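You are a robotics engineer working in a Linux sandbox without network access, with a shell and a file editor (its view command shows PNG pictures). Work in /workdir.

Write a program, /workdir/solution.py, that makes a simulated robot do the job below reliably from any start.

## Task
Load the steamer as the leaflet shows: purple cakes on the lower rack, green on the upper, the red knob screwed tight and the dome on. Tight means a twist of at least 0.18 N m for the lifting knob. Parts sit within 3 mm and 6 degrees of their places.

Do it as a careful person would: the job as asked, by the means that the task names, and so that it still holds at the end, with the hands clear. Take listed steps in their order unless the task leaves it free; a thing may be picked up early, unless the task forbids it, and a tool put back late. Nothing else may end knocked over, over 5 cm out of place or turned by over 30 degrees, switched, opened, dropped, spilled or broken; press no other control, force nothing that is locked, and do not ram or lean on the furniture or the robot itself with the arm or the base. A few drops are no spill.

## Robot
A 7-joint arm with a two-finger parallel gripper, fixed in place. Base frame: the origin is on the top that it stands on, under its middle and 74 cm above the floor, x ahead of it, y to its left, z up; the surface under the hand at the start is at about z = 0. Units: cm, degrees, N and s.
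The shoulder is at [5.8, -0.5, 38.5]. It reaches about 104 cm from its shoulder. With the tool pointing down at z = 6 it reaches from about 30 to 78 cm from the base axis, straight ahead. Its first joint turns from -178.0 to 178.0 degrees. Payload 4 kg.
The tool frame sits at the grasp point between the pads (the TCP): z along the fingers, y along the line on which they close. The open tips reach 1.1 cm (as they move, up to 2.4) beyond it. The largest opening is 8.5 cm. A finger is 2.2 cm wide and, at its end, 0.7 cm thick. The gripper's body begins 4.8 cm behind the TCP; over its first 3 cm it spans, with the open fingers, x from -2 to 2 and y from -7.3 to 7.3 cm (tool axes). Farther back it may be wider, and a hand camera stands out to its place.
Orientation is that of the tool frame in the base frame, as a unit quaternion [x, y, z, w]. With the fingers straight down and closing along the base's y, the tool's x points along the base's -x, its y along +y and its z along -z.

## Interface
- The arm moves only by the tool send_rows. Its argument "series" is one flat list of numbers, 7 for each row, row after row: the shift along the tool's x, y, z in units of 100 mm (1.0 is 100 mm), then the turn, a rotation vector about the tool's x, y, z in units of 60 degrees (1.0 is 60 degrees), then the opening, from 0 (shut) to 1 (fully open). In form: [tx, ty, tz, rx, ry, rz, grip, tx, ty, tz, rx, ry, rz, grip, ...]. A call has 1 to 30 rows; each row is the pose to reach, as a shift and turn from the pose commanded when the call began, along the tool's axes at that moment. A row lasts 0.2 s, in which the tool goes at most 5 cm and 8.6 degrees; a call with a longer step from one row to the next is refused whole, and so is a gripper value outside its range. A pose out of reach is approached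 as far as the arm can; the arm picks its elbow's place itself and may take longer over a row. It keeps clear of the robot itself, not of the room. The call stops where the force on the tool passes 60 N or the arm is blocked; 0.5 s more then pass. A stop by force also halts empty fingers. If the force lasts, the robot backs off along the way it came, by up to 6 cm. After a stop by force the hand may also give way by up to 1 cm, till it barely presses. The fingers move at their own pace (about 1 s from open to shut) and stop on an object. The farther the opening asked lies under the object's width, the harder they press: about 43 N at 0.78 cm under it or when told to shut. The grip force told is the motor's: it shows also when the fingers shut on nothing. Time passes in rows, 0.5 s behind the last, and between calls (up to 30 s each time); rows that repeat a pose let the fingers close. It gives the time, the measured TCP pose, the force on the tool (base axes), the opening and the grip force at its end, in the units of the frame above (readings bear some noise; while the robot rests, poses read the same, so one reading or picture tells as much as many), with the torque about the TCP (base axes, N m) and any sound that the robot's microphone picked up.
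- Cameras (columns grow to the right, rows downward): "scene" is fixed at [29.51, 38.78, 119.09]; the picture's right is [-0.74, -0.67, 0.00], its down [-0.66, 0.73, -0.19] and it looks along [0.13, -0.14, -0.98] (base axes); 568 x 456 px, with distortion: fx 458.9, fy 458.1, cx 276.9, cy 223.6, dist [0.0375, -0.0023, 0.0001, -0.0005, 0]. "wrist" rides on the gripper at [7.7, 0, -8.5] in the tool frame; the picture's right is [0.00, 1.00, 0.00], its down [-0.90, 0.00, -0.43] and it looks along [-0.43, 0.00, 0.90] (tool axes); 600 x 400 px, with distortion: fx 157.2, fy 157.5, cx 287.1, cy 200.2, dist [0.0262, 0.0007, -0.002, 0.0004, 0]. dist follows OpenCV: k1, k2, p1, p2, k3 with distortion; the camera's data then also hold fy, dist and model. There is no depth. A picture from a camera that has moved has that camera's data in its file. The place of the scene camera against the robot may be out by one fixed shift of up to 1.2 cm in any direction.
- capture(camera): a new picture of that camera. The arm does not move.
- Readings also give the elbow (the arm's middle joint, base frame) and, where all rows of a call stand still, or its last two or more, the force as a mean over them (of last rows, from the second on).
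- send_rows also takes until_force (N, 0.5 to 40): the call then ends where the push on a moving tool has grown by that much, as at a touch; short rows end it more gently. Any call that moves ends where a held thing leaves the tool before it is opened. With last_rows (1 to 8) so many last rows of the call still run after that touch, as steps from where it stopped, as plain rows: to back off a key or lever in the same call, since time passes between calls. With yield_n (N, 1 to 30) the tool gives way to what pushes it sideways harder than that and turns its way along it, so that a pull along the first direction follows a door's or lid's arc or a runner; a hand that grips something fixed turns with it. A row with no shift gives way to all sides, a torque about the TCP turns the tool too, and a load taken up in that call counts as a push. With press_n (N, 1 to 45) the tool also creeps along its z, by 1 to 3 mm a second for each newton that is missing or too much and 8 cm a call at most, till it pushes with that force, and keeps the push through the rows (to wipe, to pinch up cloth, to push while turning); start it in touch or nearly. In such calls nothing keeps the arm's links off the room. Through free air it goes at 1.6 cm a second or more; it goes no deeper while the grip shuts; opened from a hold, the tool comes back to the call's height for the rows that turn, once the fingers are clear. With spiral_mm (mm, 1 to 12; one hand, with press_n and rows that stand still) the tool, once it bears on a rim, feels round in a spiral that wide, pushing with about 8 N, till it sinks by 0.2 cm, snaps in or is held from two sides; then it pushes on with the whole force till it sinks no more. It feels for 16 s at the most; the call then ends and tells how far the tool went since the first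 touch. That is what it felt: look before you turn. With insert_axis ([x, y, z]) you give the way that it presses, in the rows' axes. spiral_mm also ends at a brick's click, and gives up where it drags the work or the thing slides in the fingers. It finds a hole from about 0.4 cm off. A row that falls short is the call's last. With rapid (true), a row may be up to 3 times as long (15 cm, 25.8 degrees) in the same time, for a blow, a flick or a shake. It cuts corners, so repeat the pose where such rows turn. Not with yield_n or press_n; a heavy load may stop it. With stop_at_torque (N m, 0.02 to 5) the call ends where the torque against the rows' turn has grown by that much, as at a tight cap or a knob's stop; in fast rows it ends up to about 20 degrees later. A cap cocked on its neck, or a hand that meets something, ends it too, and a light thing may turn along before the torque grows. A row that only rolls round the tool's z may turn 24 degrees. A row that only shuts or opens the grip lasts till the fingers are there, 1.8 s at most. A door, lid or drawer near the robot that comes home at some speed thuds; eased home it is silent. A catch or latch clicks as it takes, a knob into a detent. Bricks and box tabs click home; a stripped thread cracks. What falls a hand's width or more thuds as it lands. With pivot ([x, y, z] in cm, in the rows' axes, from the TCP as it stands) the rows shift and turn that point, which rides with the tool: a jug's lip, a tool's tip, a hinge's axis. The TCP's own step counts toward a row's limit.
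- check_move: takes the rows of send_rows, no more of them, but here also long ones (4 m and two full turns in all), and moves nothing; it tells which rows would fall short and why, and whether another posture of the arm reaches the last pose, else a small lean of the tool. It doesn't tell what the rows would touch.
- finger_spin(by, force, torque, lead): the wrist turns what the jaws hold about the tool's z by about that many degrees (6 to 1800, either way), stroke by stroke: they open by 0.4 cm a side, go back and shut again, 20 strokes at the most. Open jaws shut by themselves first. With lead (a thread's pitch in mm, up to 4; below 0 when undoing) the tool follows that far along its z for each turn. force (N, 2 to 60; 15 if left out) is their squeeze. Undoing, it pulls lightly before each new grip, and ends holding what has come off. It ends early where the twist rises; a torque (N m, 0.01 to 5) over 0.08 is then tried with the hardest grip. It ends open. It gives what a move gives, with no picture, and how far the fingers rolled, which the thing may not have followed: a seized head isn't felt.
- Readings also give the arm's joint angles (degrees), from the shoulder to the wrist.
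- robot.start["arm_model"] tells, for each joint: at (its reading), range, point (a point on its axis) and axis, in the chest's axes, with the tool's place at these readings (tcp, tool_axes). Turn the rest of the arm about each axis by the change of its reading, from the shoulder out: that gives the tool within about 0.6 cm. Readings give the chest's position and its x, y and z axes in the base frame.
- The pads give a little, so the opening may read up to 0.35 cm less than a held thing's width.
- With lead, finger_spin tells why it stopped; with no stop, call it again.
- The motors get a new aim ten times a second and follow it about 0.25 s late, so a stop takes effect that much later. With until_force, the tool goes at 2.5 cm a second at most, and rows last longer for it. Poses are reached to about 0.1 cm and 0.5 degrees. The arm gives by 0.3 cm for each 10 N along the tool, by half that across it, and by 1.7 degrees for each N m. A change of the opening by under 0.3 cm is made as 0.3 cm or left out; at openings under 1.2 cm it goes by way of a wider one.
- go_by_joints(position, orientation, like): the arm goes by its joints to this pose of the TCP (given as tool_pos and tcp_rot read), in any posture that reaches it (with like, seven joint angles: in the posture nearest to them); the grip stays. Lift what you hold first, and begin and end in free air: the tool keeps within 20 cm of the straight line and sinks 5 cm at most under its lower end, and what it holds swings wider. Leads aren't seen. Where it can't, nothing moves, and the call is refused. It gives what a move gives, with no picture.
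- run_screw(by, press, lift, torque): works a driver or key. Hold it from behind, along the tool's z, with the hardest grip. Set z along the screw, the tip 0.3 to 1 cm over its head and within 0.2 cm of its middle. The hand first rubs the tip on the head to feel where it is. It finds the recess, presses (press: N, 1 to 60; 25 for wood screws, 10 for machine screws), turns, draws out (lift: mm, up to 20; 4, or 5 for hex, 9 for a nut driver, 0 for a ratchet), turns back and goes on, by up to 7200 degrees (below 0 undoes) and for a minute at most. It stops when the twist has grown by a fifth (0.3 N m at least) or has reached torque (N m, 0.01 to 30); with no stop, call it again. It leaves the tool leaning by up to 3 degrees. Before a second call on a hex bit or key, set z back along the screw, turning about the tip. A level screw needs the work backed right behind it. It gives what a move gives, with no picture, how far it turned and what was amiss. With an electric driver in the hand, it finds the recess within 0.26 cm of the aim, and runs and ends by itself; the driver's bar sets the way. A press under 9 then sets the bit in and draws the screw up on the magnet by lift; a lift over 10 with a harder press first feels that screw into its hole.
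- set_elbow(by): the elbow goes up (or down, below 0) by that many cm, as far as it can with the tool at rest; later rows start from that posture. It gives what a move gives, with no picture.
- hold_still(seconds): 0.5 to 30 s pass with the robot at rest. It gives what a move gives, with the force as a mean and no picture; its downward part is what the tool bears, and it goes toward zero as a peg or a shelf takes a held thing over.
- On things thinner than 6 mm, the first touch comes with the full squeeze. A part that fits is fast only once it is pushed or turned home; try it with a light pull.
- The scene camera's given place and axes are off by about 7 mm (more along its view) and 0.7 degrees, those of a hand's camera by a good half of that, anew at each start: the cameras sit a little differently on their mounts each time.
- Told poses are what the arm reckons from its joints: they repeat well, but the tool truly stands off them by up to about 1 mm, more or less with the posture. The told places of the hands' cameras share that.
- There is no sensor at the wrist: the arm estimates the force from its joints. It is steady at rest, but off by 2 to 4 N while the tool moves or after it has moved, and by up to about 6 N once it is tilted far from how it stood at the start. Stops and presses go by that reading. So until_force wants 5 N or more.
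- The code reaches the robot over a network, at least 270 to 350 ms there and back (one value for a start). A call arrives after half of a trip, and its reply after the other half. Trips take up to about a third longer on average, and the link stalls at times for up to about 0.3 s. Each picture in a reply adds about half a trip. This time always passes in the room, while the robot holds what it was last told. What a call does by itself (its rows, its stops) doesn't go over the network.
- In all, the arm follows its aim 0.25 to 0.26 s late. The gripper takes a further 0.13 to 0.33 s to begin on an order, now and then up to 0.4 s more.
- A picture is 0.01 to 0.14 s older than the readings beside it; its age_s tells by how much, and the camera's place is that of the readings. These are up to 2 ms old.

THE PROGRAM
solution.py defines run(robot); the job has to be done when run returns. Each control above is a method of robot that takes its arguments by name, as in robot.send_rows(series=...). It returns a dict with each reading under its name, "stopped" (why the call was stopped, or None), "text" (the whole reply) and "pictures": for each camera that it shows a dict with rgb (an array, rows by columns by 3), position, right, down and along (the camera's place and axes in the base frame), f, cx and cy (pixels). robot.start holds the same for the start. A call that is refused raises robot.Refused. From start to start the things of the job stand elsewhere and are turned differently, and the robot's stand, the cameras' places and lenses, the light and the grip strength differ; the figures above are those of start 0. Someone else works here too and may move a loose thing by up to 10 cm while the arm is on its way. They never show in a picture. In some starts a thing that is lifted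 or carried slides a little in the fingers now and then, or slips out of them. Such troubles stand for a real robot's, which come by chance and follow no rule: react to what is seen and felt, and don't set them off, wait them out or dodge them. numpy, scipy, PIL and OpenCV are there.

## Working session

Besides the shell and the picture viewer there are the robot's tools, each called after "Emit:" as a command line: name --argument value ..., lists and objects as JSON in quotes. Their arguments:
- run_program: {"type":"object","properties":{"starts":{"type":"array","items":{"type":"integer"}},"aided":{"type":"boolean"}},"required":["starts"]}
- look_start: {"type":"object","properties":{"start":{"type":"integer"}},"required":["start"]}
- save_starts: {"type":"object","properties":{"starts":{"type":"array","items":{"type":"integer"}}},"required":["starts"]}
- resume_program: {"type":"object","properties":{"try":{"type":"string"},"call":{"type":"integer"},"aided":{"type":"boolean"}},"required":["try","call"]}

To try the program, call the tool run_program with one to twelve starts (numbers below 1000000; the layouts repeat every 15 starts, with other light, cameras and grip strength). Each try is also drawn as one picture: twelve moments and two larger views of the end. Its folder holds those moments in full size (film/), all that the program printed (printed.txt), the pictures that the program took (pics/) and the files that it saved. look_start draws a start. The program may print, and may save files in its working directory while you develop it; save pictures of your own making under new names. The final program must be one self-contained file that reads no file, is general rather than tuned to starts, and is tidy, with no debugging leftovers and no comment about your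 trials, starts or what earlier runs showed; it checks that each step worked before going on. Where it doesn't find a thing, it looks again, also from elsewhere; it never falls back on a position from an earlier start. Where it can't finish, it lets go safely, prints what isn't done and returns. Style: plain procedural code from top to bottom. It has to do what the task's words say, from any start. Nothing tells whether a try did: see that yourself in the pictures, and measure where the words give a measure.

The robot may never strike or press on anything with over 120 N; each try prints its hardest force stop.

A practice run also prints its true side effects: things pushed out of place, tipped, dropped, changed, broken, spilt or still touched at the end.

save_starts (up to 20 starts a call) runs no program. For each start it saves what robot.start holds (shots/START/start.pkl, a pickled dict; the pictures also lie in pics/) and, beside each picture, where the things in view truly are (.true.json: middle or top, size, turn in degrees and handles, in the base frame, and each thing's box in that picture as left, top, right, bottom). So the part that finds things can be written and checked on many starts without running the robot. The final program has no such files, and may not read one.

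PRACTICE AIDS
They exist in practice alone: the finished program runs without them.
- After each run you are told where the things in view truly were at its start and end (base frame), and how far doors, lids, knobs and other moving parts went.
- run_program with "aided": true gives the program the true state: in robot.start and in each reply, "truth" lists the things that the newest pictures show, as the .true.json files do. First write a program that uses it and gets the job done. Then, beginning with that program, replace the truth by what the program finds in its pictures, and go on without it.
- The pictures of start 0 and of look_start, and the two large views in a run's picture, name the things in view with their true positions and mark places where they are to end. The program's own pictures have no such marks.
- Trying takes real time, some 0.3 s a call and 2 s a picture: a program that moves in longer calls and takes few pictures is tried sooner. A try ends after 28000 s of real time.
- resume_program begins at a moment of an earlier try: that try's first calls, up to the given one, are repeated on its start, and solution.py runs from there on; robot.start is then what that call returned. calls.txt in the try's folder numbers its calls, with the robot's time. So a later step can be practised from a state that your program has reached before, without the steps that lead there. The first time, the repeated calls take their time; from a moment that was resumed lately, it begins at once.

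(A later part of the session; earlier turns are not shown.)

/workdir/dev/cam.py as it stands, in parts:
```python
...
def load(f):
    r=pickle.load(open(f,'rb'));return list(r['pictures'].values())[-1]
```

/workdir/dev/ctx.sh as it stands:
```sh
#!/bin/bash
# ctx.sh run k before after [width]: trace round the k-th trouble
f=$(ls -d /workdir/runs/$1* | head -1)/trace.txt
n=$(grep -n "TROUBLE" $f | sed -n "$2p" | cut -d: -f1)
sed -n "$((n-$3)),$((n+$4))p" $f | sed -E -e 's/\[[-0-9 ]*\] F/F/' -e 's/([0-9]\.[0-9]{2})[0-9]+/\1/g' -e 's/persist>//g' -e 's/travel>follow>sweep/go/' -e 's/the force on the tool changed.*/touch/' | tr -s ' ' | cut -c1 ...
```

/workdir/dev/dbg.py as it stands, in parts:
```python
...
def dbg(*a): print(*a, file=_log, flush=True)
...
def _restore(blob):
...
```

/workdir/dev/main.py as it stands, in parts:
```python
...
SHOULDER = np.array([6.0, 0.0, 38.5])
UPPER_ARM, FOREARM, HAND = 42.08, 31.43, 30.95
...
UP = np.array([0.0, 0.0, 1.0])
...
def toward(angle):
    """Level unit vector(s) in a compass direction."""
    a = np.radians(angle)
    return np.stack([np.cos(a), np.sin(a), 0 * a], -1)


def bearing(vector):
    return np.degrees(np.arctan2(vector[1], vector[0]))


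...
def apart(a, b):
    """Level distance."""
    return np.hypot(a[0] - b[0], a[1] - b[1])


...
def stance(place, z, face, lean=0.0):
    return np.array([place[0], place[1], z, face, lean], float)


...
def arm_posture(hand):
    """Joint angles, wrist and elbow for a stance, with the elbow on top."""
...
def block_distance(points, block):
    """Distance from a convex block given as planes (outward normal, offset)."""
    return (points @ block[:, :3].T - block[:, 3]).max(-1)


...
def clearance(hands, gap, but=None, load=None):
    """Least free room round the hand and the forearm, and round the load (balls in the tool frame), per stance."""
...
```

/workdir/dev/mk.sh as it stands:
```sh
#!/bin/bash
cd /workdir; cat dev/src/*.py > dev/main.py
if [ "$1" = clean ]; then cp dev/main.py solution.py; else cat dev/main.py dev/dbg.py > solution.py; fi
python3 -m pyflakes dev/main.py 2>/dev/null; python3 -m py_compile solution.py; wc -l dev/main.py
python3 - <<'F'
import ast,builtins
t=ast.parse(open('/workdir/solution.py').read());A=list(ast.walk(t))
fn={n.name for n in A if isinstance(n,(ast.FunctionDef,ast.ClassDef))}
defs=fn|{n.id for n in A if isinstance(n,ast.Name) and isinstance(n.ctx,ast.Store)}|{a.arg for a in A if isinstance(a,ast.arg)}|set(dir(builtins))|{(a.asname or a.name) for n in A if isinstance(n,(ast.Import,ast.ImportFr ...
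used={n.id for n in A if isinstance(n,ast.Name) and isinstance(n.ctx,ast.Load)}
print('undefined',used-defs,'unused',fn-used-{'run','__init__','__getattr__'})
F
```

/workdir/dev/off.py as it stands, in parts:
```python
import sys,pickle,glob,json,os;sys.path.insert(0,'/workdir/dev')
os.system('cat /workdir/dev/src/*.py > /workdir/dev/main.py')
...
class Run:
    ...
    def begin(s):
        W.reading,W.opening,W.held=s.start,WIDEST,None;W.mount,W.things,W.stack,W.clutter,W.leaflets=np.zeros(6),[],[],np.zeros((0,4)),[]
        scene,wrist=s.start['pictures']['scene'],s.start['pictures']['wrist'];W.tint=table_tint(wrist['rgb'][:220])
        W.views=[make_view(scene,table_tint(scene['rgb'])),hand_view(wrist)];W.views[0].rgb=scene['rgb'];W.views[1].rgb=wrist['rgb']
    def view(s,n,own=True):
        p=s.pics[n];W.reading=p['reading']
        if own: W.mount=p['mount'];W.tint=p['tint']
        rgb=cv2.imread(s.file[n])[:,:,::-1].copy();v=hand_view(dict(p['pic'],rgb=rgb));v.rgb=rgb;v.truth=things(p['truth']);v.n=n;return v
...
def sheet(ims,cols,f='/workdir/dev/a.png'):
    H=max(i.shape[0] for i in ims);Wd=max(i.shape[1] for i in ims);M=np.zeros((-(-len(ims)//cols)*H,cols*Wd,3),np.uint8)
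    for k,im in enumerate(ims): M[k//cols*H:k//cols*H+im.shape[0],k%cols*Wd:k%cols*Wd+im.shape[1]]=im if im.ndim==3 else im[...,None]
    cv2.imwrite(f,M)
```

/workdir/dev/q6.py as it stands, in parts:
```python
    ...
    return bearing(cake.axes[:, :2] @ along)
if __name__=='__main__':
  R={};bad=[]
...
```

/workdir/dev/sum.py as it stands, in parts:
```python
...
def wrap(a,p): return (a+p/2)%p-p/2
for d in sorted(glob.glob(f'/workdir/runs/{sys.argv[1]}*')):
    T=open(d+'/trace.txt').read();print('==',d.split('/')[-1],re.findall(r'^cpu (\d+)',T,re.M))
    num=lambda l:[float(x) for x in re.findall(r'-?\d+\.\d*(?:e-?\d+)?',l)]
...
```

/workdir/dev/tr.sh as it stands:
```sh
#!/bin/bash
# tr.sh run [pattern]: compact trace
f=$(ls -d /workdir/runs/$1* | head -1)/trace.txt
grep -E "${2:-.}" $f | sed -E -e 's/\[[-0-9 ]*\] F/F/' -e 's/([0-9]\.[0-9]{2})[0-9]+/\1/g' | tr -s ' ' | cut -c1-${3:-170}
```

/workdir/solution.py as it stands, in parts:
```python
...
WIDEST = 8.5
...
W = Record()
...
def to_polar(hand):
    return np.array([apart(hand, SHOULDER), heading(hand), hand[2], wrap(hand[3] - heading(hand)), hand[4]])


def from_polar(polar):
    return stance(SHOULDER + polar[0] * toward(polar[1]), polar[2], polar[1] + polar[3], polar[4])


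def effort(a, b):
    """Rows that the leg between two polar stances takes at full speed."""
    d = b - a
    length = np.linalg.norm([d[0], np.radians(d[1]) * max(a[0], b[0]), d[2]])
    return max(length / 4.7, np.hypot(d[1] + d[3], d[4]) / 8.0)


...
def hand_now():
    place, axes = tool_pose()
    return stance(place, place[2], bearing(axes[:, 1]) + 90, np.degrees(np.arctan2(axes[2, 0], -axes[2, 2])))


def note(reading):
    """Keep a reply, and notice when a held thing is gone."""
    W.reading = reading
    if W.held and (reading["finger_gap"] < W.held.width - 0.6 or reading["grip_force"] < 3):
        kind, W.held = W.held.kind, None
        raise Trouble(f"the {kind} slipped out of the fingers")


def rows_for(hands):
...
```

View /workdir/runs/023_start32/film.png

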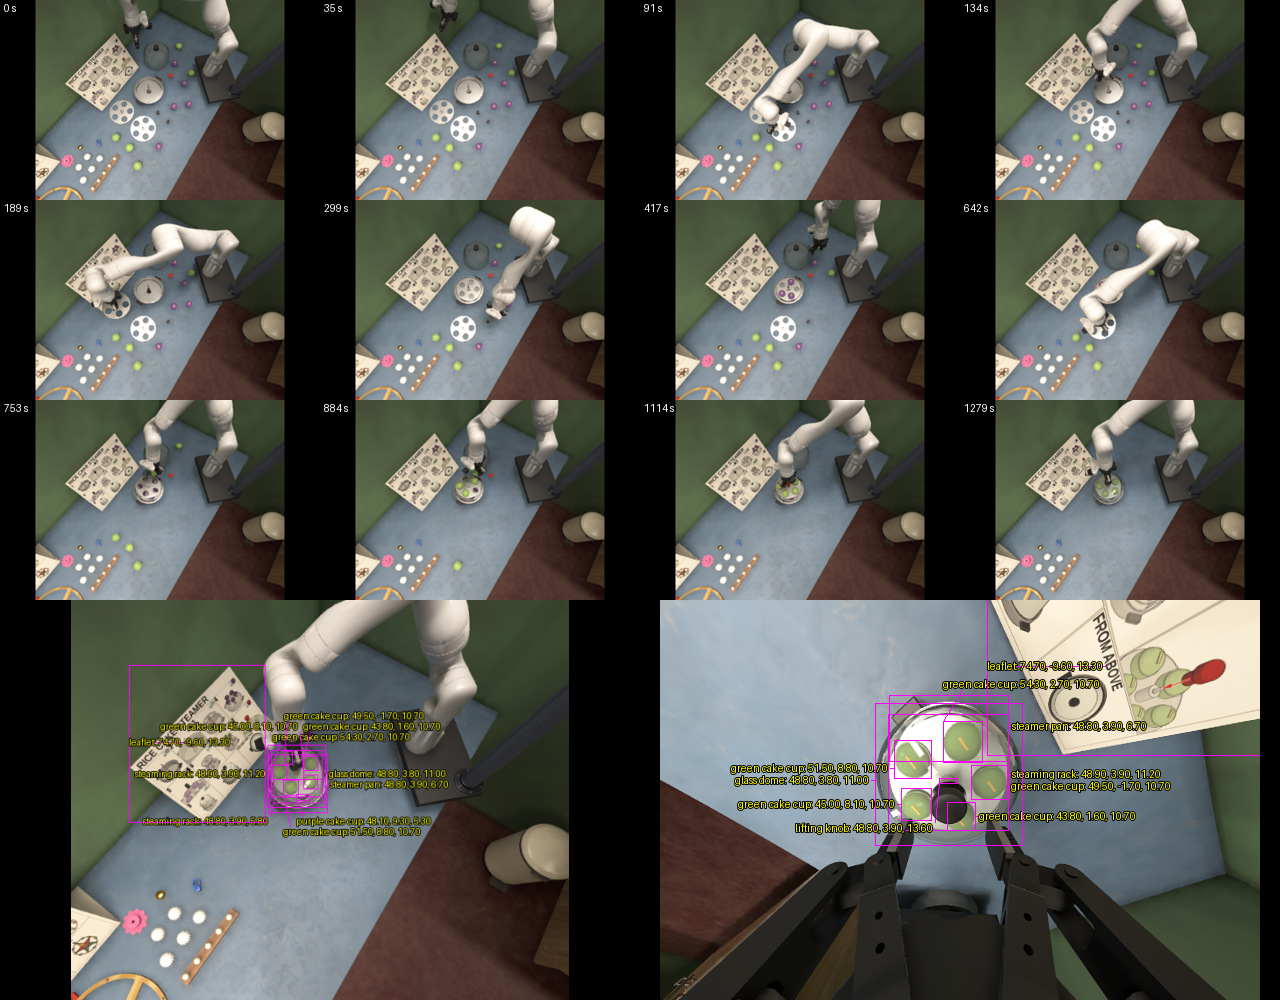

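```bash
cd /workdir && cat > dev/elb.py <<'F'
import sys,re;sys.path.insert(0,'/workdir/dev')
from off import *
def rows(d):
    for l in open(d+'/trace.txt'):
        m=re.match(r'(\d+) (\S+) .*? t\d+ \[(.*?)\] \[(.*?)\] F',l)
        if m: yield int(m[1]),m[2].replace('persist>',''),np.array(m[3].split(),float),np.array(m[4].split(),float)
def elbow(j): return SHOULDER+UPPER_ARM*(np.sin(np.radians(j[1]))*toward(j[0])+np.cos(np.radians(j[1]))*UP)
if __name__=='__main__':
  for d in sorted(glob.glob(f'/workdir/runs/{sys.argv[1]}*')):
    S=pickle.load(open(d+'/states.pkl','rb'));w=pickle.loads(S[sorted(S)[1]])['walls']
    out=[]
    for n,who,h,j in rows(d):
        e=elbow(j);J,wr,ne=arm_posture(h)
        wd=lambda p:min([block_distance(p,b) for b in w]+[99])
        out.append((wd(e),wd(ne),np.linalg.norm(e-ne),apart(e,(-5,18))-4,n,who[-40:],h,j,apart(wr,SHOULDER)))
    print(d[-11:],'walls',[(round(bearing(-b[0,:3])),round(block_distance(SHOULDER,b))) for b in w])
    for key,name in ((lambda o:o[0],'wall'),(lambda o:-o[2],'dev'),(lambda o:o[3],'mast')):
        o=min(out,key=key);print('  ',name,'act %.0f nom %.0f dev %.0f mast %.0f'%o[:4],o[4],o[5][-28:],o[6].round(),o[7][:5],'wr %.0f'%o[8])
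F
python3 dev/elb.py 023 | tr -s ' '
```

```text
023_start21 walls [(59, 66), (100, 17), (179, 39), (-91, 72), (-69, 97), (-48, 113), (0, 144)]
 wall act 18 nom 16 dev 2 mast 19 3 e>survey>travel>follow>sweep [ 24. 10. 31. 30. -10.] [-16. 4. -48. 125. 4.] wr 26
 dev act 32 nom 39 dev 15 mast 44 54 ws_round>travel>follow>sweep [ 36. -37. 19. 175. -0.] [-22. 44. 47. 99. -39.] wr 48
 mast act 18 nom 16 dev 2 mast 19 3 e>survey>travel>follow>sweep [ 24. 10. 31. 30. -10.] [-16. 4. -48. 125. 4.] wr 26
023_start26 walls [(90, 100), (-180, 35), (-134, 38), (-90, 74), (-46, 70), (3, 120)]
 wall act 18 nom 23 dev 5 mast 49 327 ad_cake>take>pick>grip>shift [ 14. -24. 3. -73. 0.] [-82. 52. -12. 142. -35.] wr 26
 dev act 43 nom 52 dev 17 mast 44 1 shift [ 54. 1. 31. 180. -0.] [-33. 41. -59. 86. 36.] wr 48
 mast act 41 nom 41 dev 0 mast 14 4 e>survey>travel>follow>sweep [ 22. 29. 31. 60. -10.] [ 61. 17. 1. 107. 0.] wr 38
023_start27 walls [(90, 100), (-180, 35), (-135, 38), (-90, 74), (-45, 69), (-4, 114), (7, 122)]
 wall act 18 nom 19 dev 0 mast 48 321 ad_cake>take>pick>grip>shift [ 10. -32. 3. -83. 0.] [-83. 50. 0. 130. -12.] wr 32
 dev act 42 nom 54 dev 17 mast 44 1 shift [ 54. 5. 31. 180. -0.] [-28. 42. -61. 86. 38.] wr 48
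 mast act 43 nom 41 dev 2 mast 16 4 e>survey>travel>follow>sweep [ 23. 29. 31. 60. -10.] [ 52. 17. -10. 106. 3.] wr 38
023_start28 walls [(-180, 32), (-134, 35), (-90, 72), (-45, 71), (-11, 106), (27, 129)]
 wall act 21 nom 23 dev 2 mast 49 403 ad_cake>take>pick>grip>shift [ 18. -26. 3. -65. -0.] [-69. 50. -5. 137. -29.] wr 28
 dev act 40 nom 51 dev 15 mast 47 64 ws_round>travel>follow>sweep [ 55. -3. 19. 130. -0.] [-31. 48. -46. 95. 40.] wr 49
 mast act 37 nom 38 dev 1 mast 13 3 e>survey>travel>follow>sweep [ 23. 29. 31. 60. -10.] [ 66. 17. 8. 107. -2.] wr 39
023_start29 walls [(142, 17), (-180, 31), (-134, 32), (-90, 69), (-44, 69), (-3, 110), (15, 117)]
 wall act 15 nom 15 dev 1 mast 14 3 e>survey>travel>follow>sweep [ 23. 29. 31. 60. -10.] [ 61. 16. 1. 107. 0.] wr 38
 dev act 42 nom 33 dev 14 mast 42 344 ws_round>travel>follow>sweep [ 48. 5. 20. 130. -0.] [-23. 40. -45. 106. 37.] wr 43
 mast act 15 nom 15 dev 1 mast 14 3 e>survey>travel>follow>sweep [ 23. 29. 31. 60. -10.] [ 61. 16. 1. 107. 0.] wr 38
023_start30 walls [(90, 100), (137, 19), (169, 29), (-135, 28), (-90, 64), (-45, 65), (-36, 78), (-2, 113)]
 wall act 5 nom 12 dev 7 mast 25 348 take>set_down>lower_to>shift [ 30. 23. 3. -88. 31.] [ 70. 60. 17. 104. 3.] wr 45
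 dev act 7 nom 21 dev 16 mast 29 220 ake>pick>travel>follow>sweep [52. 44. 8. 44. 0.] [ 65. 72. 54. 63. -55.] wr 63
 mast act 13 nom 22 dev 9 mast 14 336 ake>pick>travel>follow>sweep [ 31. 5. 18. -59. 20.] [ 67. 26. 40. 144. 14.] wr 24
023_start31 walls [(56, 72), (105, 16), (-180, 30), (-92, 73), (-36, 130), (0, 144)]
 wall act 14 nom 25 dev 12 mast 41 241 set_down>travel>follow>sweep [ 66. -8. 8. -48. 20.] [ 19. 58. 32. 91. -30.] wr 53
 dev act 18 nom 34 dev 19 mast 47 394 set_down>travel>follow>sweep [ 62. -33. 8. -71. 45.] [ 13. 71. 47. 95. -12.] wr 50
 mast act 17 nom 16 dev 1 mast 18 3 e>survey>travel>follow>sweep [ 24. 10. 31. 30. -10.] [ 5. 2. -26. 125. 1.] wr 26
023_start32 walls [(90, 100), (-180, 36), (-135, 34), (-90, 68), (-45, 65), (14, 117)]
 wall act 4 nom 17 dev 17 mast 41 244 set_down>travel>follow>sweep [ 28. -36. 18. -6. 40.] [-119. 47. -46. 128. 126.] wr 34
 dev act 64 nom 45 dev 21 mast 37 235 ad_cake>take>pick>grip>shift [ 26. -14. 6. 257. 40.] [ 43. 70. 41. 142. 57.] wr 25
 mast act 35 nom 39 dev 11 mast 8 374 el>unflip_wrist>follow>sweep [34. 16. 33. 30. 0.] [ 93. 17. 80. 116. 161.] wr 32
023_start33 walls [(90, 100), (163, 16), (-165, 16), (-149, 17), (-134, 19), (-90, 54), (-45, 60), (0, 123), (32, 140)]
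 wall act 9 nom 19 dev 10 mast 52 416 ad_cake>take>pick>grip>shift [ 25. -13. 4. 267. -10.] [-61. 55. -22. 140. -59.] wr 26
 dev act 12 nom 30 dev 20 mast 24 381 set_down>travel>follow>sweep [59. 36. 8. -6. 45.] [ 79. 71. 47. 96. -28.] wr 50
 mast act 22 nom 22 dev 0 mast 17 243 >inspect>travel>follow>sweep [24. 22. 19. 51. -0.] [ 51. 20. 0. 133. 0.] wr 29
023_start34 walls [(90, 100), (-180, 40), (-135, 48), (-90, 82), (-44, 69), (8, 107)]
 wall act 18 nom 22 dev 7 mast 45 405 ad_cake>take>pick>grip>shift [ 2. -27. 3. 261. -0.] [-111. 52. -14. 138. -51.] wr 27
 dev act 34 nom 46 dev 19 mast 52 220 ake>pick>travel>follow>sweep [ 42. 13. 18. 129. 40.] [-32. 59. -50. 98. 9.] wr 48
 mast act 41 nom 49 dev 11 mast 8 445 ake>pick>travel>follow>sweep [ 24. 16. 18. -59. 10.] [ 88. 26. 46. 140. -20.] wr 26
023_start35 walls [(139, 16), (-180, 28), (-136, 28), (-90, 68), (-45, 70), (-5, 117), (30, 132)]
 wall act -1 nom 23 dev 26 mast 28 412 set_down>travel>follow>sweep [ 67. 21. 10. -22. 55.] [ 73. 79. 58. 99. -39.] wr 48
 dev act -1 nom 23 dev 26 mast 28 412 set_down>travel>follow>sweep [ 67. 21. 10. -22. 55.] [ 73. 79. 58. 99. -39.] wr 48
 mast act 16 nom 15 dev 2 mast 16 132 e>survey>travel>follow>sweep [ 20. 23. 31. 60. -10.] [ 47. 10. -14. 116. 2.] wr 32
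023_start37 walls [(90, 100), (-169, 37), (-135, 39), (-90, 75), (-45, 71), (-10, 107), (14, 115)]
 wall act 27 nom 28 dev 0 mast 51 418 ad_cake>take>pick>grip>shift [ 25. -40. 3. -65. -0.] [-65. 53. 0. 107. -2.] wr 45
 dev act 50 nom 43 dev 18 mast 42 220 ake>pick>travel>follow>sweep [ 30. -22. 8. 267. 19.] [ 6. 51. 44. 140. 58.] wr 27
 mast act 45 nom 45 dev 1 mast 13 3 e>survey>travel>follow>sweep [ 23. 29. 31. 60. -10.] [ 66. 17. 8. 107. -2.] wr 38
```

```bash
cd /workdir && cat > dev/elb2.py <<'F'
from elb import *
R=[]
for d in sorted(glob.glob('/workdir/runs/023*')):
    L=open(d+'/trace.txt').read().split('\n');by={int(l.split()[0]):l for l in L if 'set_elbow' in l}
    r=list(rows(d))
    for a,b in zip(r,r[1:]):
        if b[0] in by:
            ne=arm_posture(a[2])[2];ea,eb=elbow(a[3]),elbow(b[3])
            R.append((np.linalg.norm(ea-ne),np.linalg.norm(eb-ne),ne[2]-ea[2],ne[2]-eb[2],float(re.search(r"'by': ([-\d.]+)",by[b[0]])[1]),a[3][2],b[3][2],b[3][4],b[3][5],b[3][6],by[b[0]][-70:] if 'stopped' in by[b[0]] or 'went' in by[b[0]] else ''))
A=np.array([r[:10] for r in R]);print(len(A),'after dev pct',np.percentile(A[:,1],[10,50,90,99,100]))
for r in sorted(R,key=lambda r:-r[1])[:14]: print(np.round(r[:10],1),r[10])
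print(set(r[10] for r in R))
F
cd dev && python3 elb2.py; grep -h -m3 "set_elbow" ../runs/023_start32/trace.txt | cut -c1-300; python3 - <<'F'
import pickle
s=pickle.load(open('/workdir/shots/0/start.pkl','rb'))['arm_model']
print(s['range'])
F
```

```text
238 after dev pct [ 0.93  3.58  7.88 10.29 20.16]
[  25.8   20.2   11.2    6.9   12.3   58.    46.    81.    10.  -158. ] 
[  19.7   19.2    5.1    5.1    6.1   40.    40.    59.    -1.  -176. ] 
[  11.    11.     1.3    1.3    2.2   28.    28.    49.    -1.  -134. ] 
[   9.1    9.1    1.2    1.2    1.5   18.    19.  -110.    71.   175. ] 
[  11.1    8.8    1.5    0.9    2.1   80.    73.   165.   -61.  -160. ] 
[  19.9    8.5    6.6    1.2    7.7   47.    21.    87.    21.  -146. ] 
[ 17.6   8.5   4.2   0.9   5.1  44.   23.   -9.   -9.  -59. ] 
[   8.9    8.4    1.     1.     1.7   43.    40.   163.   -66.  -143. ] 
[ 12.9   8.4   2.1   0.8   2.9  54.   39.  -13.   24.  -93. ] 
[   8.4    8.4    0.8    0.8    1.4   22.    22.    36.     0.  -116. ] 
[  13.5    8.4    2.5    0.6    3.1   38.    24.   -18.    27.  -117. ] 
[  9.1   8.3   1.1   0.8   1.6  49.   46.  -13.   69.   16. ] 
[  9.9   8.2   1.    0.6   1.9  36.   31.  -18.   44.   22. ] 
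[  10.7    8.2    1.7    0.8    2.4   38.    29.   -24.    44.  -101. ] 
{''}
44 persist>persist>find_steamer>calibrate>views_round>travel>follow>sweep set_elbow {'by': 2.37} t83 [ 58.11  25.81  12.98 109.12   0.03] [ 17  55 -17  75  18  53  71] F [2.0, 0.4, 0.8] 8.53 0.0 
49 persist>persist>find_steamer>calibrate>views_round>travel>follow>sweep set_elbow {'by': 2.36} t91 [ 59.71  27.05  13.96 149.15  -0.08] [ 18  56 -18  70  18  56 111] F [0.3, -0.8, 0.2] 8.53 0.1 
54 persist>persist>find_steamer>measure_pan>views_round>travel>follow>sweep set_elbow {'by': 1.55} t109 [ 54.65  12.6   18.57 -33.83   0.11] [ 20  40  10  93  -8  48 -41] F [0.5, 1.3, -0.1] 8.53 0.0 
[[-175.0, 175.0], [-126.0, 126.0], [-175.0, 175.0], [2.0, 145.0], [-175.0, 175.0], [-117.0, 117.0], [-175.0, 175.0]]
```

```bash
cd /workdir && dev/mk.sh >/dev/null && cat >> solution.py <<'F'


def run(robot):
    W.robot, W.reading, W.opening, W.held = robot, robot.start, WIDEST, None
    def t(r):
        print(r, hand_now().round(1), np.round(W.reading['joint angles']), 'dev %.1f' % np.linalg.norm(arm_posture(hand_now())[2] - W.reading['elbow']), 'sag %.1f' % (arm_posture(hand_now())[2] - W.reading['elbow'])[2], round(W.reading['clock'], 1), W.reading['stopped'])
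    def go(p):
        a = to_polar(hand_now()); b = np.array(p, float); n = int(effort(a, b) * 1.3) + 2
        parts = n // 28 + 1
        for k in range(parts):
            note(robot.send_rows(series=rows_for([from_polar(a + (b - a) * (k + s) / parts) for s in np.linspace(0, 1, n // parts + 2)[1:]])))
        t('go')
    t('start')
    note(robot.set_elbow(by=20)); t('by20')
    for p in ([48, 0, 31, 90, 0], [40, 0, 31, 0, 0], [30, 0, 31, 100, 0], [40, 0, 31, 0, 30], [42, 0, 31, -60, 40], [60, 0, 28, 30, 40], [55, 0, 28, -50, 0]):
        go(p)
        note(robot.set_elbow(by=20)); t(' by20')
        note(robot.set_elbow(by=20)); t(' by20')
    for p in ([48, 0, 31, 60, 0], [40, 0, 31, -60, 0], [45, 0, 31, 40, 30]):
        go(p); h = hand_now()
        note(robot.go_by_joints(position=h[:3].tolist(), orientation=W.reading['tcp_rot'], like=arm_posture(h)[0].tolist())); t(' gbj'); print([l for l in W.reading['text'].split('\n')][-3:])
F
```

```text
(no output)
```

Emit:
run_program --starts '[26]' --aided true

```text
start 26: the program ran to its end; ended at 88 s after 28 calls; force stops 0; side effects: none; picture: runs/024_start26/film.png
truly, at the start (base frame, cm): spacer tube middle [32.4, 14.4, 1.6], turned -87.0 degrees; steaming rack middle [57.0, 21.7, 1.2], turned -135.0 degrees; purple cake cup middle [25.0, 1.3, 1.9], turned 130.0 degrees; purple cake cup middle [30.3, -26.5, 1.9], turned 123.0 degrees; purple cake cup middle [65.9, 44.5, 1.9], turned -97.0 degrees; purple cake cup middle [24.7, -21.0, 1.9], turned -85.0 degrees; purple cake cup middle [35.4, -18.8, 1.9], turned 68.0 degrees; spacer tube middle [37.5, 23.7, 1.6], turned -136.0 degrees; steaming rack middle [71.0, 7.7, 1.2], turned -135.0 degrees; green cake cup middle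 [44.0, 41.8, 1.9], turned 63.0 degrees; green cake cup middle [71.3, 27.5, 1.9], turned 116.0 degrees; green cake cup middle [13.6, -24.5, 1.9], turned -116.0 degrees; green cake cup middle [20.2, -33.8, 1.9], turned 46.0 degrees; green cake cup middle [95.1, 5.4, 1.9], turned -171.0 degrees; glass dome middle [43.3, -33.9, 7.6], turned -132.0 degrees; lifting knob middle [47.8, 29.8, 1.2], turned -55.0 degrees
truly, at the end (base frame, cm): spacer tube middle [32.4, 14.4, 1.6], turned -87.0 degrees; steaming rack middle [57.0, 21.7, 1.2], turned -135.0 degrees; purple cake cup middle [25.0, 1.3, 1.9], turned 130.0 degrees; purple cake cup middle [30.3, -26.5, 1.9], turned 123.0 degrees; purple cake cup middle [65.9, 44.5, 1.9], turned -97.0 degrees; purple cake cup middle [24.7, -21.0, 1.9], turned -85.0 degrees; purple cake cup middle [35.4, -18.8, 1.9], turned 68.0 degrees; spacer tube middle [37.5, 23.7, 1.6], turned -136.0 degrees; steaming rack middle [71.0, 7.7, 1.2], turned -135.0 degrees; green cake cup middle [44.0, 41.8, 1.9], turned 63.0 degrees; green cake cup middle [71.3, 27.5, 1.9], turned 116.0 degrees; green cake cup middle [13.6, -24.5, 1.9], turned -116.0 degrees; green cake cup middle [20.2, -33.8, 1.9], turned 46.0 degrees; green cake cup middle [95.1, 5.4, 1.9], turned -171.0 degrees; glass dome middle [43.3, -33.9, 7.6], turned -132.0 degrees; lifting knob middle [47.8, 29.8, 1.2], turned -55.0 degrees
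.1 None
go [ 36.    0.   31.  100.    0.2] [  1.   6.   1. 120.  -0.  54. 101.] dev 0.5 sag 0.0 19.8 None
 by20 [36.   0.  31.  99.9  0.2] [  1.   6.   1. 120.  -0.  54. 101.] dev 0.5 sag 0.0 20.9 None
 by20 [36.   0.  31.  99.9  0.2] [  1.   6.   1. 120.  -0.  54. 101.] dev 0.5 sag 0.0 22.1 None
go [46.   0.  31.1  0.2 30.1] [ 21.   3.  22. 133.  -6.  14.   6.] dev 0.4 sag -0.0 26.9 None
 by20 [46.   0.  31.1  0.2 30.1] [ 21.   3.  22. 133.  -6.  14.   6.] dev 0.4 sag -0.0 28.0 None
 by20 [46.   0.  31.1  0.2 30.1] [ 21.   3.  22. 133.  -6.  14.   6.] dev 0.4 sag -0.0 29.1 None
go [ 48.    0.   30.9 -60.2  39.9] [ 73.  32.  64. 118.  17.  37. -88.] dev 16.0 sag 4.0 32.8 None
 by20 [ 48.   -0.   30.9 -60.   40. ] [  48.   22.   27.  117.   43.   47. -114.] dev 5.0 sag 0.4 35.2 None
 by20 [ 48.    0.   30.9 -60.1  39.9] [  48.   22.   27.  117.   42.   47. -114.] dev 5.1 sag 0.4 36.4 None
go [66.   0.  28.1 30.2 40.4] [ 18.  38.  48. 106.  94. -55. -72.] dev 13.6 sag 3.2 40.7 None
 by20 [66.  -0.  28.1 30.1 40.4] [  2.  33.  23. 105. 102. -40. -74.] dev 5.6 sag 0.5 42.7 None
 by20 [66.  -0.  28.2 30.1 40.4] [-10.  32.   5. 104. 110. -31. -79.] dev 0.7 sag 0.0 44.4 None
go [ 61.2  -0.1  27.9 -43.5   3.2] [  33.   82.  120.   79.   92. -117. -175.] dev 37.0 sag 28.6 49.0 None
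 by20 [ 61.2  -0.1  27.9 -43.4   3.2] [  34.   81.  117.   79.   94. -115. -175.] dev 36.2 sag 27.4 50.3 None
 by20 [ 61.2  -0.1  27.9 -43.4   3.2] [  34.   81.  117.   79.   94. -115. -175.] dev 36.3 sag 27.4 51.4 None
go [54.   0.1 31.  59.6  0.2] [ 43.  56.  92.  89. 124. -92. -73.] dev 27.9 sag 14.2 56.1 None
 gbj [54.1  0.1 31.  59.3  0.1] [-1. 28. -1. 88.  0. 64. 59.] dev 0.8 sag 0.1 72.6 None
['elbow: [25.82, -0.8, 75.59]', 'chest position: [-0.03, -0.0, 38.48]', 'chest axes: [[1.0, 0.0, 0.0], [0.0, 1.0, 0.0], [0.0, 0.0, 1.0]]']
go [ 46.   -0.   31.  -60.   -0.1] [ 19.  19.  25. 104.  -9.  59. -50.] dev 3.9 sag 0.2 77.9 None
 gbj [ 46.    0.   31.  -59.7   0. ] [ -0.  18.   0. 104.  -0.  58. -59.] dev 0.6 sag 0.0 80.1 None
['elbow: [19.2, -0.6, 78.41]', 'chest position: [-0.03, -0.0, 38.48]', 'chest axes: [[1.0, 0.0, 0.0], [0.0, 1.0, 0.0], [0.0, 0.0, 1.0]]']
go [50.9 -0.  31.1 39.9 30.4] [-48.  20. -40. 116. -21.  31.  69.] dev 8.1 sag 1.0 84.8 None
 gbj [50.9 -0.  31.1 39.9 30.2] [-18.  16.  -1. 117. -42.  38.  89.] dev 0.8 sag 0.0 87.5 None
['elbow: [16.59, -4.02, 79.01]', 'chest position: [-0.03, -0.0, 38.48]', 'chest axes: [[1.0, 0.0, 0.0], [0.0, 1.0, 0.0], [0.0, 0.0, 1.0]]']
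```

```bash
cd /workdir/dev && cat > elb3.py <<'F'
from elb import *
for d in sorted(glob.glob('/workdir/runs/023*')):
    r=list(rows(d));print(d[-7:])
    for a,b in zip(r,r[1:]):
        dev=lambda x:np.linalg.norm(elbow(x[3])-arm_posture(x[2])[2])
        if dev(b)>16.5 and b[0]>2 and dev(b)>dev(a)+2: print('  ',b[0],'set_down' if 'set_down' in b[1] else 'pick' if 'pick' in b[1] else b[1][:20],to_polar(a[2]).round(),'->',to_polar(b[2]).round(),a[3][4:],b[3][4:],'dev %.0f -> %.0f'%(dev(a),dev(b)))
    print('   flipped calls',sum(abs(x[3][4])>100 for x in r),'unflips',open(d+'/trace.txt').read().count('go_by_joints'))
F
python3 elb3.py | tr -s ' ' | tr -d '.'
```

```text
start21
 flipped calls 0 unflips 0
start26
 flipped calls 14 unflips 1
start27
 flipped calls 6 unflips 1
start28
 flipped calls 2 unflips 0
start29
 flipped calls 0 unflips 0
start30
 flipped calls 2 unflips 0
start31
 62 pick [ 35 -56 19 -22 7] -> [ 25 -60 19 -101 10] [-22 23 -1] [-34 33 -67] dev 6 -> 17
 394 set_down [ 92 -34 8 -10 45] -> [ 65 -31 8 -41 45] [ 6 23 -24] [-12 5 -60] dev 2 -> 19
 flipped calls 0 unflips 0
start32
 230 pick [ 38 -37 21 -30 -0] -> [ 38 -36 21 -67 40] [ -9 40 -20] [ 0 25 -88] dev 3 -> 21
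 233 pick [ 25 -36 21 -67 40] -> [ 24 -36 8 -67 40] [ 48 34 -155] [ 59 -1 -177] dev 7 -> 20
 235 pick [ 24 -35 8 -67 40] -> [ 25 -36 6 -67 40] [ 59 -1 -176] [ 57 -5 -176] dev 19 -> 21
 244 set_down [ 42 -60 31 51 40] -> [ 42 -59 18 52 40] [135 -37 -70] [126 -9 -45] dev 8 -> 17
 351 pick [ 36 8 18 -21 0] -> [ 24 -8 18 -82 20] [-14 32 -6] [-26 22 -69] dev 4 -> 17
 376 pick [32 29 33 0 -0] -> [44 30 33 0 -0] [ 165 -61 -160] [ 146 -75 -147] dev 9 -> 17
 flipped calls 22 unflips 2
start33
 381 set_down [92 26 8 -5 45] -> [ 64 34 8 -41 45] [-6 22 -7] [-28 4 -46] dev 2 -> 20
 flipped calls 0 unflips 0
start34
 220 pick [38 4 18 41 20] -> [ 38 20 18 109 40] [-16 10 68] [ 9 59 115] dev 7 -> 19
 241 pick [ 32 28 8 111 40] -> [32 29 8 56 20] [-19 48 152] [-58 -14 135] dev 7 -> 17
 flipped calls 0 unflips 0
start35
 412 set_down [97 9 10 -5 55] -> [ 64 19 10 -41 55] [ -8 16 -11] [-39 3 -44] dev 2 -> 26
 414 set_down [ 64 19 10 -41 55] -> [ 64 19 8 -41 55] [ 81 10 -158] [ 80 5 -163] dev 20 -> 23
 flipped calls 12 unflips 1
start37
 220 pick [ 33 -41 8 -102 37] -> [ 33 -42 8 -51 19] [ 24 40 -149] [ 58 -18 -127] dev 7 -> 18
 flipped calls 0 unflips 0
```

```bash
cd /workdir && dev/tr.sh 023_start29 '^pan |^inspect|^calibrate|spiral|^seated' 120 | head -44 | sed -e 's/persist>//g' -e 's/1.47e-06//' ; python3 - <<'F'
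import pickle
P=pickle.load(open('runs/023_start29/log.pkl','rb'))['pics'];last=None
for n,p in P.items():
    t=p['truth']; T=t['things'] if isinstance(t,dict) else t or []
    x=[(x['centre'][:2],x['yaw']) for x in T if 'pan' in x['name']]
    if x and x!=last: print(n,x);last=x
F
echo == 35; dev/ctx.sh 023_start35 1 7 6 170; echo == 37;  dev/ctx.sh 023_start37 1 7 8 170
```

```text
calibrate 7 [50.94 36.28 0. ] [ 0.23 -0.06 -1.15 0.24 0.81 -0.18] 0.97
pan 4 [52.35 -0.03 0. ] -134.20 0.82
inspect pan [52.32 -0.03 0. ] [-0.03 -0. 0. ] 8.53e-07 -0.0 0.80
inspect pan [52.33 -0. 0. ] [-0.02 0.03 0. ] 8.53e-07 -0.0 0.81
inspect pan [52.28 0.03 0. ] [-0.07 0.06 0. ] 8.53e-07 0.0 0.97
inspect rack [52.32 -0.01 4.7 ] [-0.03 0.02 0. ] 1.20e-06 -1.28 0.57
inspect rack [52.39 0.02 4.7 ] [0.04 0.05 0. ] 1.70e-06 -1.28 0.65
inspect rack [52.39 -0. 4.7 ] [0.04 0.03 0. ] 1.70e-06 0.41 0.69
seated [ 0.01 0.04 -0.06] 1.16 0.90
inspect rack [52.41 -0. 4.7 ] [0.05 0.03 0. ]  0.34 0.71
inspect rack [52.14 0.17 4.7 ] [-0.21 0.2 0. ] 1.90e-06 0.87 0.67
inspect rack [52.14 0.16 4.7 ] [-0.21 0.19 0. ] 1.90e-06 2.47 0.66
seated [-0.16 0.14 -0.04] -1.68 0.94
inspect rack [52.1 0.12 4.7 ] [-0.25 0.15 0. ]  0.26 0.67
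inspect rack [52.15 0.13 4.7 ] [-0.21 0.16 0. ]  0.33 0.71
inspect rack [52.16 0.15 4.7 ] [-0.19 0.18 0. ] 1.70e-06 -1.62 0.64
seated [-0.08 0.1 -0.06] 3.17 0.93
inspect rack [52.11 0.08 4.7 ] [-0.24 0.11 0. ] 1.90e-06 -1.98 0.62
inspect rack [52.17 0.15 4.7 ] [-0.18 0.18 0. ] 1.90e-06 1.82 0.57
seated [-0.08 0.19 -0.05] -2.35 0.93
inspect rack [52.12 0.1 4.7 ] [-0.24 0.13 0. ] 0.0 -0.22 0.64
inspect rack [52.15 0.1 4.7 ] [-0.2 0.13 0. ] 8.53e-07 -0.18 0.70
inspect rack [52.21 0.1 4.7 ] [-0.14 0.13 0. ] 1.20e-06 0.36 0.67
seated [-0.12 0.12 -0.07] -2.41 0.96
inspect rack [52.24 0.1 4.7 ] [-0.12 0.13 0. ] 1.20e-06 0.30 0.67
303 load_spacer>slide_on_rod>feel_for_hole 2 {'press_n': 6, 'spiral_mm': 4} t538 [52.07 0.31 15.99 0.23 
306 load_spacer>slide_on_rod>feel_for_hole 2 {'press_n': 6, 'spiral_mm': 2} t550 [51.99 0.15 10.59 0.34 
inspect rack [52.22 0.11 4.7 ] [-0.14 0.14 0. ]  0.36 0.66
inspect rack [52.27 0.14 4.7 ] [-0.08 0.17 0. ]  0.33 0.72
328 load_rack>slide_on_rod>feel_for_hole 2 {'press_n': 6, 'spiral_mm': 4} t594 [ 52.08 0.22 13.18 -22.49
inspect rack [52.13 0.19 10.1 ] [-0.22 0.22 0. ] 8.53e-07 -35.71 0.87
pan 4 [52.15 0.14 0. ] -134.67 0.78
inspect rack [52.15 0.21 10.1 ] [0. 0.07 0. ]  -35.17 0.86
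inspect rack [52.14 0.22 10.1 ] [-0.01 0.08 0. ] 1.70e-06 -35.28 0.86
inspect rack [52.16 0.15 10.1 ] [0.01 0.01 0. ] 1.70e-06 -35.07 0.79
seated [ 0.13 0.09 -0.01] -0.94 0.83
inspect rack [52.1 0.19 10.1 ] [-0.05 0.05 0. ] 1.90e-06 -34.73 0.76
inspect rack [52.11 0.21 10.1 ] [-0.04 0.07 0. ] 1.90e-06 -35.06 0.74
seated [-0.1 0. -0. ] -1.05 0.80
inspect rack [52.11 0.23 10.1 ] [-0.04 0.09 0. ] 2.09e-06 -35.11 0.78
inspect rack [52.14 0.19 10.1 ] [-0.01 0.06 0. ] 2.09e-06 -35.48 0.68
seated [-0.01 0.02 0.06] 1.05 0.83
inspect rack [52.15 0.19 10.1 ] [0. 0.06 0. ] 2.09e-06 -35.45 0.70
inspect rack [52.14 0.14 10.1 ] [-0.01 0. 0. ] 2.09e-06 -35.77 0.71
55 [([52.3, 0.0], -135.0)]
209 [([52.1, 0.2], -135.0)]
== 35
122 load_cake>seat_cake>lower_to>shift 6 {'until_force': 6} t237 [54.89 9.01 7.32 35.75 0.65] F [-1.0, -0.4, 1.4] 4.6 18.6 
123 load_cake>seat_cake>leave>set_fingers 1 t239 [54.9 9.02 7.31 35.75 0.76] F [-1.0, -0.2, 2.0] 5.6 0.0 
124 load_cake>seat_cake>leave>shift 7 t241 [54.9 9.01 17.65 35.75 0.76] F [-1.0, -0.8, -2.0] 5.6 0.1 
125 load_cake>inspect>go 5 t243 [49.76 -0.89 17.67 35.75 -0.29] F [0.9, 0.1, -0.5] 5.6 0.0 
126 load_cake>inspect>look capture
inspect rack [55.76 3.47 4.7 ] [-0.05 -0.03 0. ] 1.70e-06 0.47 0.31
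seated [-0.03 0.02 -0.12] -3.67 0.38
TROUBLE the cake does not sit in its hole
127 clear_hand>look capture
128 clear_hand>set_fingers 1 t245 [49.73 -0.87 17.65 35.75 -0.14] F [1.1, -0.5, -0.4] 6.6 0.0 
129 clear_hand>shift 3 {'until_force': 12} t247 [49.74 -0.88 19.67 35.75 -0.04] F [-1.1, -1.4, -2.7] 6.6 0.0 
130 set_fingers 1 t249 [49.74 -0.88 19.65 35.75 -0.14] F [-1.0, -1.3, -2.8] 8.48 0.0 
131 search_table>survey>go 5 t250 [49.7 -0.9 31.04 35.75 -0.07] F [1.6, -1.5, -1.4] 8.48 0.1 
132 search_table>survey>go 15 t254 [19.62 23.45 31.21 59.69 -9.75] F [1.4, -1.0, 0.6] 8.48 0.1 
== 37
 TRUTH held green cake cup [-0.11 0.03 0.93] tilt 0 yaw 125
inspect rack [48.93 -3.59 10.1 ] [0.06 0. 0. ] 8.53e-07 -35.32 0.81
350 load_cake>go 6 t665 [ 43.87 -6.18 18.9 -81.08 0.31] F [0.0, -0.9, 0.2] 4.61 17.5 
351 load_cake>seat_cake>shift 1 t666 [ 43.91 -6.19 16.81 -80.51 -0.38] F [0.3, 0.3, 0.3] 4.61 17.2 
352 load_cake>seat_cake>trust_grip>check_grip>look capture
 TRUTH held green cake cup [-0.08 -0. 0.91] tilt 0 yaw 125
grip green cake [ 0.01 -0. 3.53] [-0.33 -0.02 0.04] 0.98 -2.61 0.44
TROUBLE the green cake has slid in the fingers
353 clear_hand>shift 3 {'until_force': 12} t668 [ 43.96 -6.23 18.81 -80.51 -0.59] F [-0.2, -1.3, -1.4] 4.61 16.9 
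354 clear_hand>set_down>go 11 t671 [ 45.95 14.04 18.7 -50.93 -0.31] F [0.6, -2.2, -1.1] 4.61 16.9 
355 clear_hand>set_down>go 6 t673 [ 46.05 13.97 8.52 -50.41 0.26] F [-0.6, -1.7, 1.0] 4.61 17.6 
356 clear_hand>set_down>check_grip>look capture
 TRUTH held green cake cup [-0.2 0.03 0.92] tilt 0 yaw 124
grip green cake [ 0.01 -0. 3.53] [-0.47 -0.03 0.15] 1.37 -1.74 0.39
357 clear_hand>set_down>shift 4 {'until_force': 10} t676 [ 46.03 13.94 4.8 -50.67 -0.15] F [-0.1, -1.0, 0.1] 4.61 17.1 
358 clear_hand>set_down>lower_to>shift 10 {'until_force': 6} t679 [ 46.03 14. 3.39 -50.67 -0.15] F [-1.4, 0.3, -0.5] 4.61 17.2 
```

```bash
cd /workdir && dev/ctx.sh 023_start37 1 24 0 150 | head -18; dev/tr.sh 023_start35 '^inspect|^seated' 100 | awk '{printf "%s:%s ", $1,$NF}'; cd dev; python3 - <<'F'
from off import *
import main
r=Run('023_start29');r.begin()
S=pickle.load(open(r.d+'/states.pkl','rb'));print(sorted(S))
exec(open('/workdir/dev/dbg.py').read().split("def _restore")[1].join(["import pickle as _pk\ndef _restore",""]))
_restore(S[max(k for k in S if k<136)])
pl=np.array([50.04,-5.2,7.3])
for f in range(-80,10,5): print(f, clearance([stance(pl,z,f) for z in (7.3,8,9,11.3)],4.7).round(2),clearance([stance(pl,z,f) for z in (7.3,8,9,11.3)],5.6).round(2))
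r2=Run('023_start35');r2.begin();v=r2.view(126);r3=Run('023_start37');r3.begin();v2=r3.view(352)
sheet([cv2.resize(x.rgb[100:400,130:450,::-1],None,fx=2,fy=2) for x in (v,v2)],2)
F
```

```text
grip green cake [-0.45 -0. 3.15] [-0.04 0.04 -0.04] 1.61 -5.49 0.89
335 load_cake>take>set_down>shift 4 {'until_force': 10} t637 [69.33 11.62 4.17 30.71 21.04] F [-0.2, -2.1, -1.0] 4.63 17.3 
336 load_cake>take>set_down>lower_to>shift 9 {'until_force': 6} t639 [69.41 11.65 3.13 30.73 21.12] F [-1.9, -1.0, 3.4] 4.63 17.8 
337 load_cake>take>set_down>let_go>set_fingers 1 t641 [69.34 11.7 2.93 30.73 21.12] F [-0.7, -1.9, -0.1] 6.0 0.1 
338 load_cake>take>set_down>shift 6 t643 [69.31 11.62 7.92 30.72 21.22] F [-1.0, -1.4, -1.3] 6.0 0.0 
339 load_cake>take>pick>set_fingers 1 t644 [69.31 11.62 7.93 30.73 21.12] F [-1.0, -1.3, -1.6] 6.0 0.2 
340 load_cake>take>pick>go 2 t645 [69.33 11.66 8.5 30.73 21.07] F [-0.4, -1.2, -1.6] 6.0 0.2 
341 load_cake>take>pick>go 6 t647 [70.02 12.03 8.41 10.67 0.12] F [0.2, -0.5, -1.0] 6.0 0.2 
342 load_cake>take>pick>look capture
measure green cake [70.17 11.98 0. ] [69.98 11.97 0. ] 0.82
343 load_cake>take>pick>grip>shift 1 t649 [69.96 11.92 6.37 10.67 0.01] F [-0.3, -0.8, -1.2] 6.0 0.1 
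344 load_cake>take>pick>grip>shift 6 {'until_force': 10} t651 [70.02 11.91 3.53 10.1 -0.15] F [0.5, -1.4, -0.3] 6.0 0.0 
345 load_cake>take>pick>grip>set_fingers 1 t652 [69.99 11.92 3.53 10.1 -0.15] F [0.4, -1.3, 0.1] 4.61 17.8 
346 load_cake>take>pick>shift 6 t655 [69.99 11.93 8.56 10.1 0.12] F [-0.4, -1.1, -1.2] 4.61 17.8 
347 load_cake>inspect>go 6 t657 [70.01 11.96 18.65 10.1 0.12] F [-0.8, 0.2, -1.9] 4.61 17.6 
348 load_cake>inspect>go 24 t662 [ 47.75 3.69 18.83 -80.51 -0.16] F [0.9, -0.7, -1.7] 4.61 17.6 
349 load_cake>inspect>look capture
 TRUTH held green cake cup [-0.11 0.03 0.93] tilt 0 yaw 125
inspect:0.83 inspect:0.83 inspect:0.97 inspect:0.37 inspect:0.34 inspect:0.31 seated:0.38 inspect:0.38 seated:0.47 inspect:0.40 inspect:0.46 seated:0.83 inspect:0.44 inspect:0.42 seated:0.64 inspect:0.37 inspect:0.45 seated:0.67 inspect:0.53 inspect:0.55 seated:0.81 inspect:0.54 inspect:0.56 inspect:0.63 inspect:0.79 inspect:0.80 inspect:0.75 seated:0.79 inspect:0.79 inspect:0.74 seated:0.52 inspect:0.77 inspect:0.60 seated:0.77 inspect:0.57 inspect:0.57 seated:0.48 inspect:0.67 inspect:0.61 seated:0.78 inspect:0.63 inspect:0.57 [1, 63, 85, 107, 129, 185, 205, 250, 286, 310, 351, 371, 404, 424, 457, 477, 505]
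-80 [0.27 0.97 1.97 3.  ] [0.45 1.15 2.15 3.06]
-75 [0.27 0.97 1.97 2.7 ] [0.45 1.15 2.15 2.72]
-70 [0.27 0.97 1.97 2.39] [0.45 1.15 1.98 2.37]
-65 [0.27 0.97 1.85 1.98] [0.45 1.15 1.73 2.02]
-60 [0.27 0.97 1.49 1.56] [0.45 1.15 1.51 1.67]
-55 [0.27 0.97 1.06 1.15] [0.45 0.96 1.11 1.26]
-50 [0.27 0.63 0.63 0.75] [0.45 0.64 0.64 0.83]
-45 [0.17 0.17 0.17 0.38] [0.17 0.17 0.17 0.44]
-40 [-0.29 -0.29 -0.29  0.09] [-0.29 -0.29 -0.29  0.13]
-35 [-0.74 -0.71 -0.71 -0.08] [-0.77 -0.77 -0.72 -0.  ]
-30 [-1.   -0.81 -0.81 -0.09] [-1.03 -1.03 -0.84 -0.  ]
-25 [-0.54 -0.45 -0.45  0.06] [-0.54 -0.54 -0.52 -0.04]
-20 [-0.84 -0.71 -0.71 -0.05] [-0.85 -0.85 -0.73 -0.  ]
-15 [-0.91 -0.81 -0.81 -0.1 ] [-0.95 -0.95 -0.84 -0.  ]
-10 [-0.45 -0.45 -0.45  0.01] [-0.46 -0.46 -0.46  0.05]
-5 [0.   0.   0.   0.26] [0.   0.   0.   0.31]
0 [0.27 0.47 0.47 0.61] [0.45 0.47 0.47 0.68]
5 [0.27 0.9  0.9  1.  ] [0.45 0.87 0.94 1.1 ]
```

View /workdir/dev/a.png

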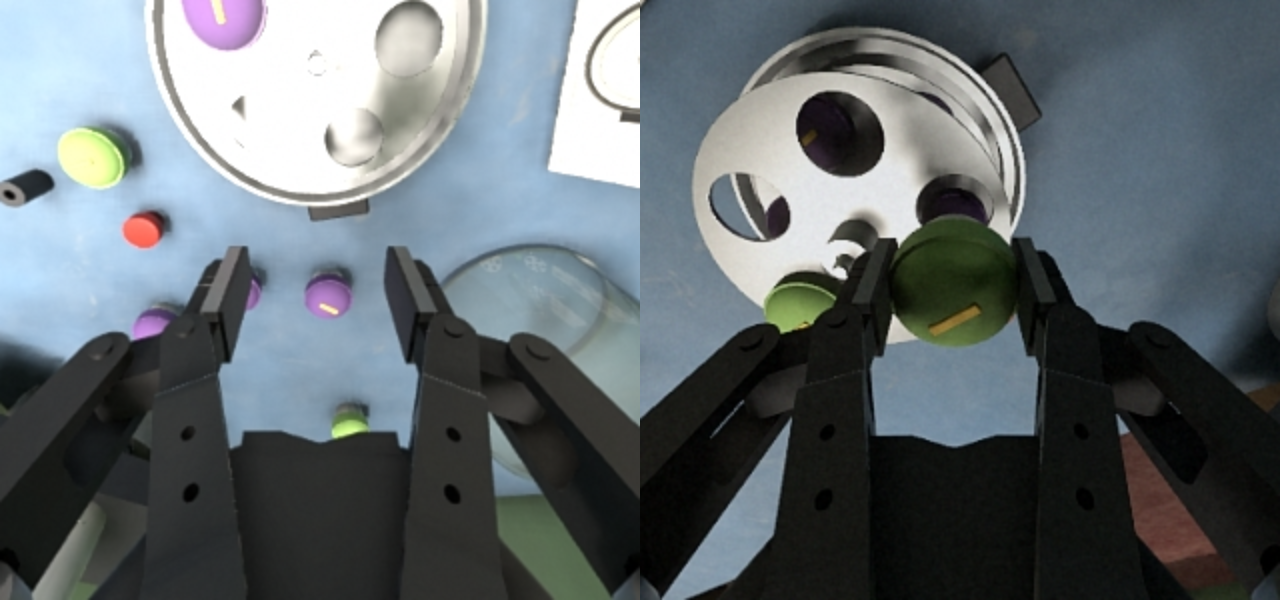

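```bash
cd /workdir && python3 dev/slides.py 023 2>&1 | tail -20 | cut -c1-200; cat dev/slides.py | head -20
```

```text
  belief 336 grip rack  [ 0.01 -0.04  0.05  0.72  6.26  0.85]
/023_start33
  belief 171 grip purple cake  [-0.24  0.    0.11  0.85  0.1   0.89]
  belief 210 grip purple cake  [-0.3  -0.03  0.13  2.46 -0.94  0.93]
  belief 228 grip purple cake  [-0.17 -0.06  0.18  1.12 -0.2   0.89]
/023_start34
  belief 145 grip purple cake  [-0.19  0.06  0.19  0.8  -4.2   0.92]
  belief 235 grip purple cake  [-0.39  0.03  0.4   0.49 -0.32  0.78]
/023_start35
   100 steaming rack  [ 4.00e-02 -1.40e-01  1.94e+00  1.00e+00 -1.45e+02] [ 2.60e-01 -6.00e-02  2.02e+00  0.00e+00 -1.59e+02]
  belief 100 grip rack  [  0.22   0.     0.04   0.25 -14.22   0.68]
  belief 120 grip purple cake  [-0.2   0.05  0.22  0.99  1.22  0.91]
   170 purple cake cup  [-6.0e-02 -5.0e-02  1.6e+00  0.0e+00 -6.8e+01] [-0.00e+00 -1.00e-02  1.49e+00  0.00e+00 -7.30e+01]
  belief 170 grip purple cake  [-0.19  0.01  0.06  0.48 -5.55  0.93]
/023_start37
  belief 214 grip purple cake  [-0.11  0.01  0.44  2.57 -0.01  0.88]
   273 spacer tube  [-9.00e-02 -6.00e-02  2.07e+00  0.00e+00  1.03e+02] [-9.00e-02 -8.00e-02  2.06e+00  0.00e+00  1.09e+02]
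  belief 334 grip green cake  [-0.04  0.04 -0.04  1.61 -5.49  0.9 ]
  belief 352 grip green cake  [-0.33 -0.02  0.04  0.99 -2.61  0.44]
  belief 356 grip green cake  [-0.47 -0.03  0.15  1.38 -1.75  0.4 ]
import sys,glob,re,numpy as np
num=lambda l:[float(x) for x in re.findall(r'-?\d+\.?\d*(?:e-?\d+)?',l)]
for d in sorted(glob.glob(f'/workdir/runs/{sys.argv[1]}*')):
    print(d[-12:]);prev=None;n=0
    for l in open(d+'/trace.txt'):
        if re.match(r'\d+ ',l): n=int(l.split()[0])
        if 'grip>set_fingers' in l or 'pick>set_fingers' in l: prev=None
        if 'TRUTH held' in l:
            v=np.array(num(l))
            if prev is not None and (np.linalg.norm(v[:3]-prev[:3])>.22 or abs(v[3]-prev[3])>1 or abs((v[4]-prev[4]+180)%360-180)>2): print('  ',n,l.split('[')[0][16:],prev,v)
            elif v[3]>1: print('  tilt',n,l.strip())
            prev=v
        if l.startswith('grip'):
            v=num(l)
            if np.linalg.norm(v[3:6])>.25 or abs(v[7])>5: print('  belief',n,l.split('[')[0],np.round(v[3:],2))
        if l.startswith('measure'):
            v=num(l)
```

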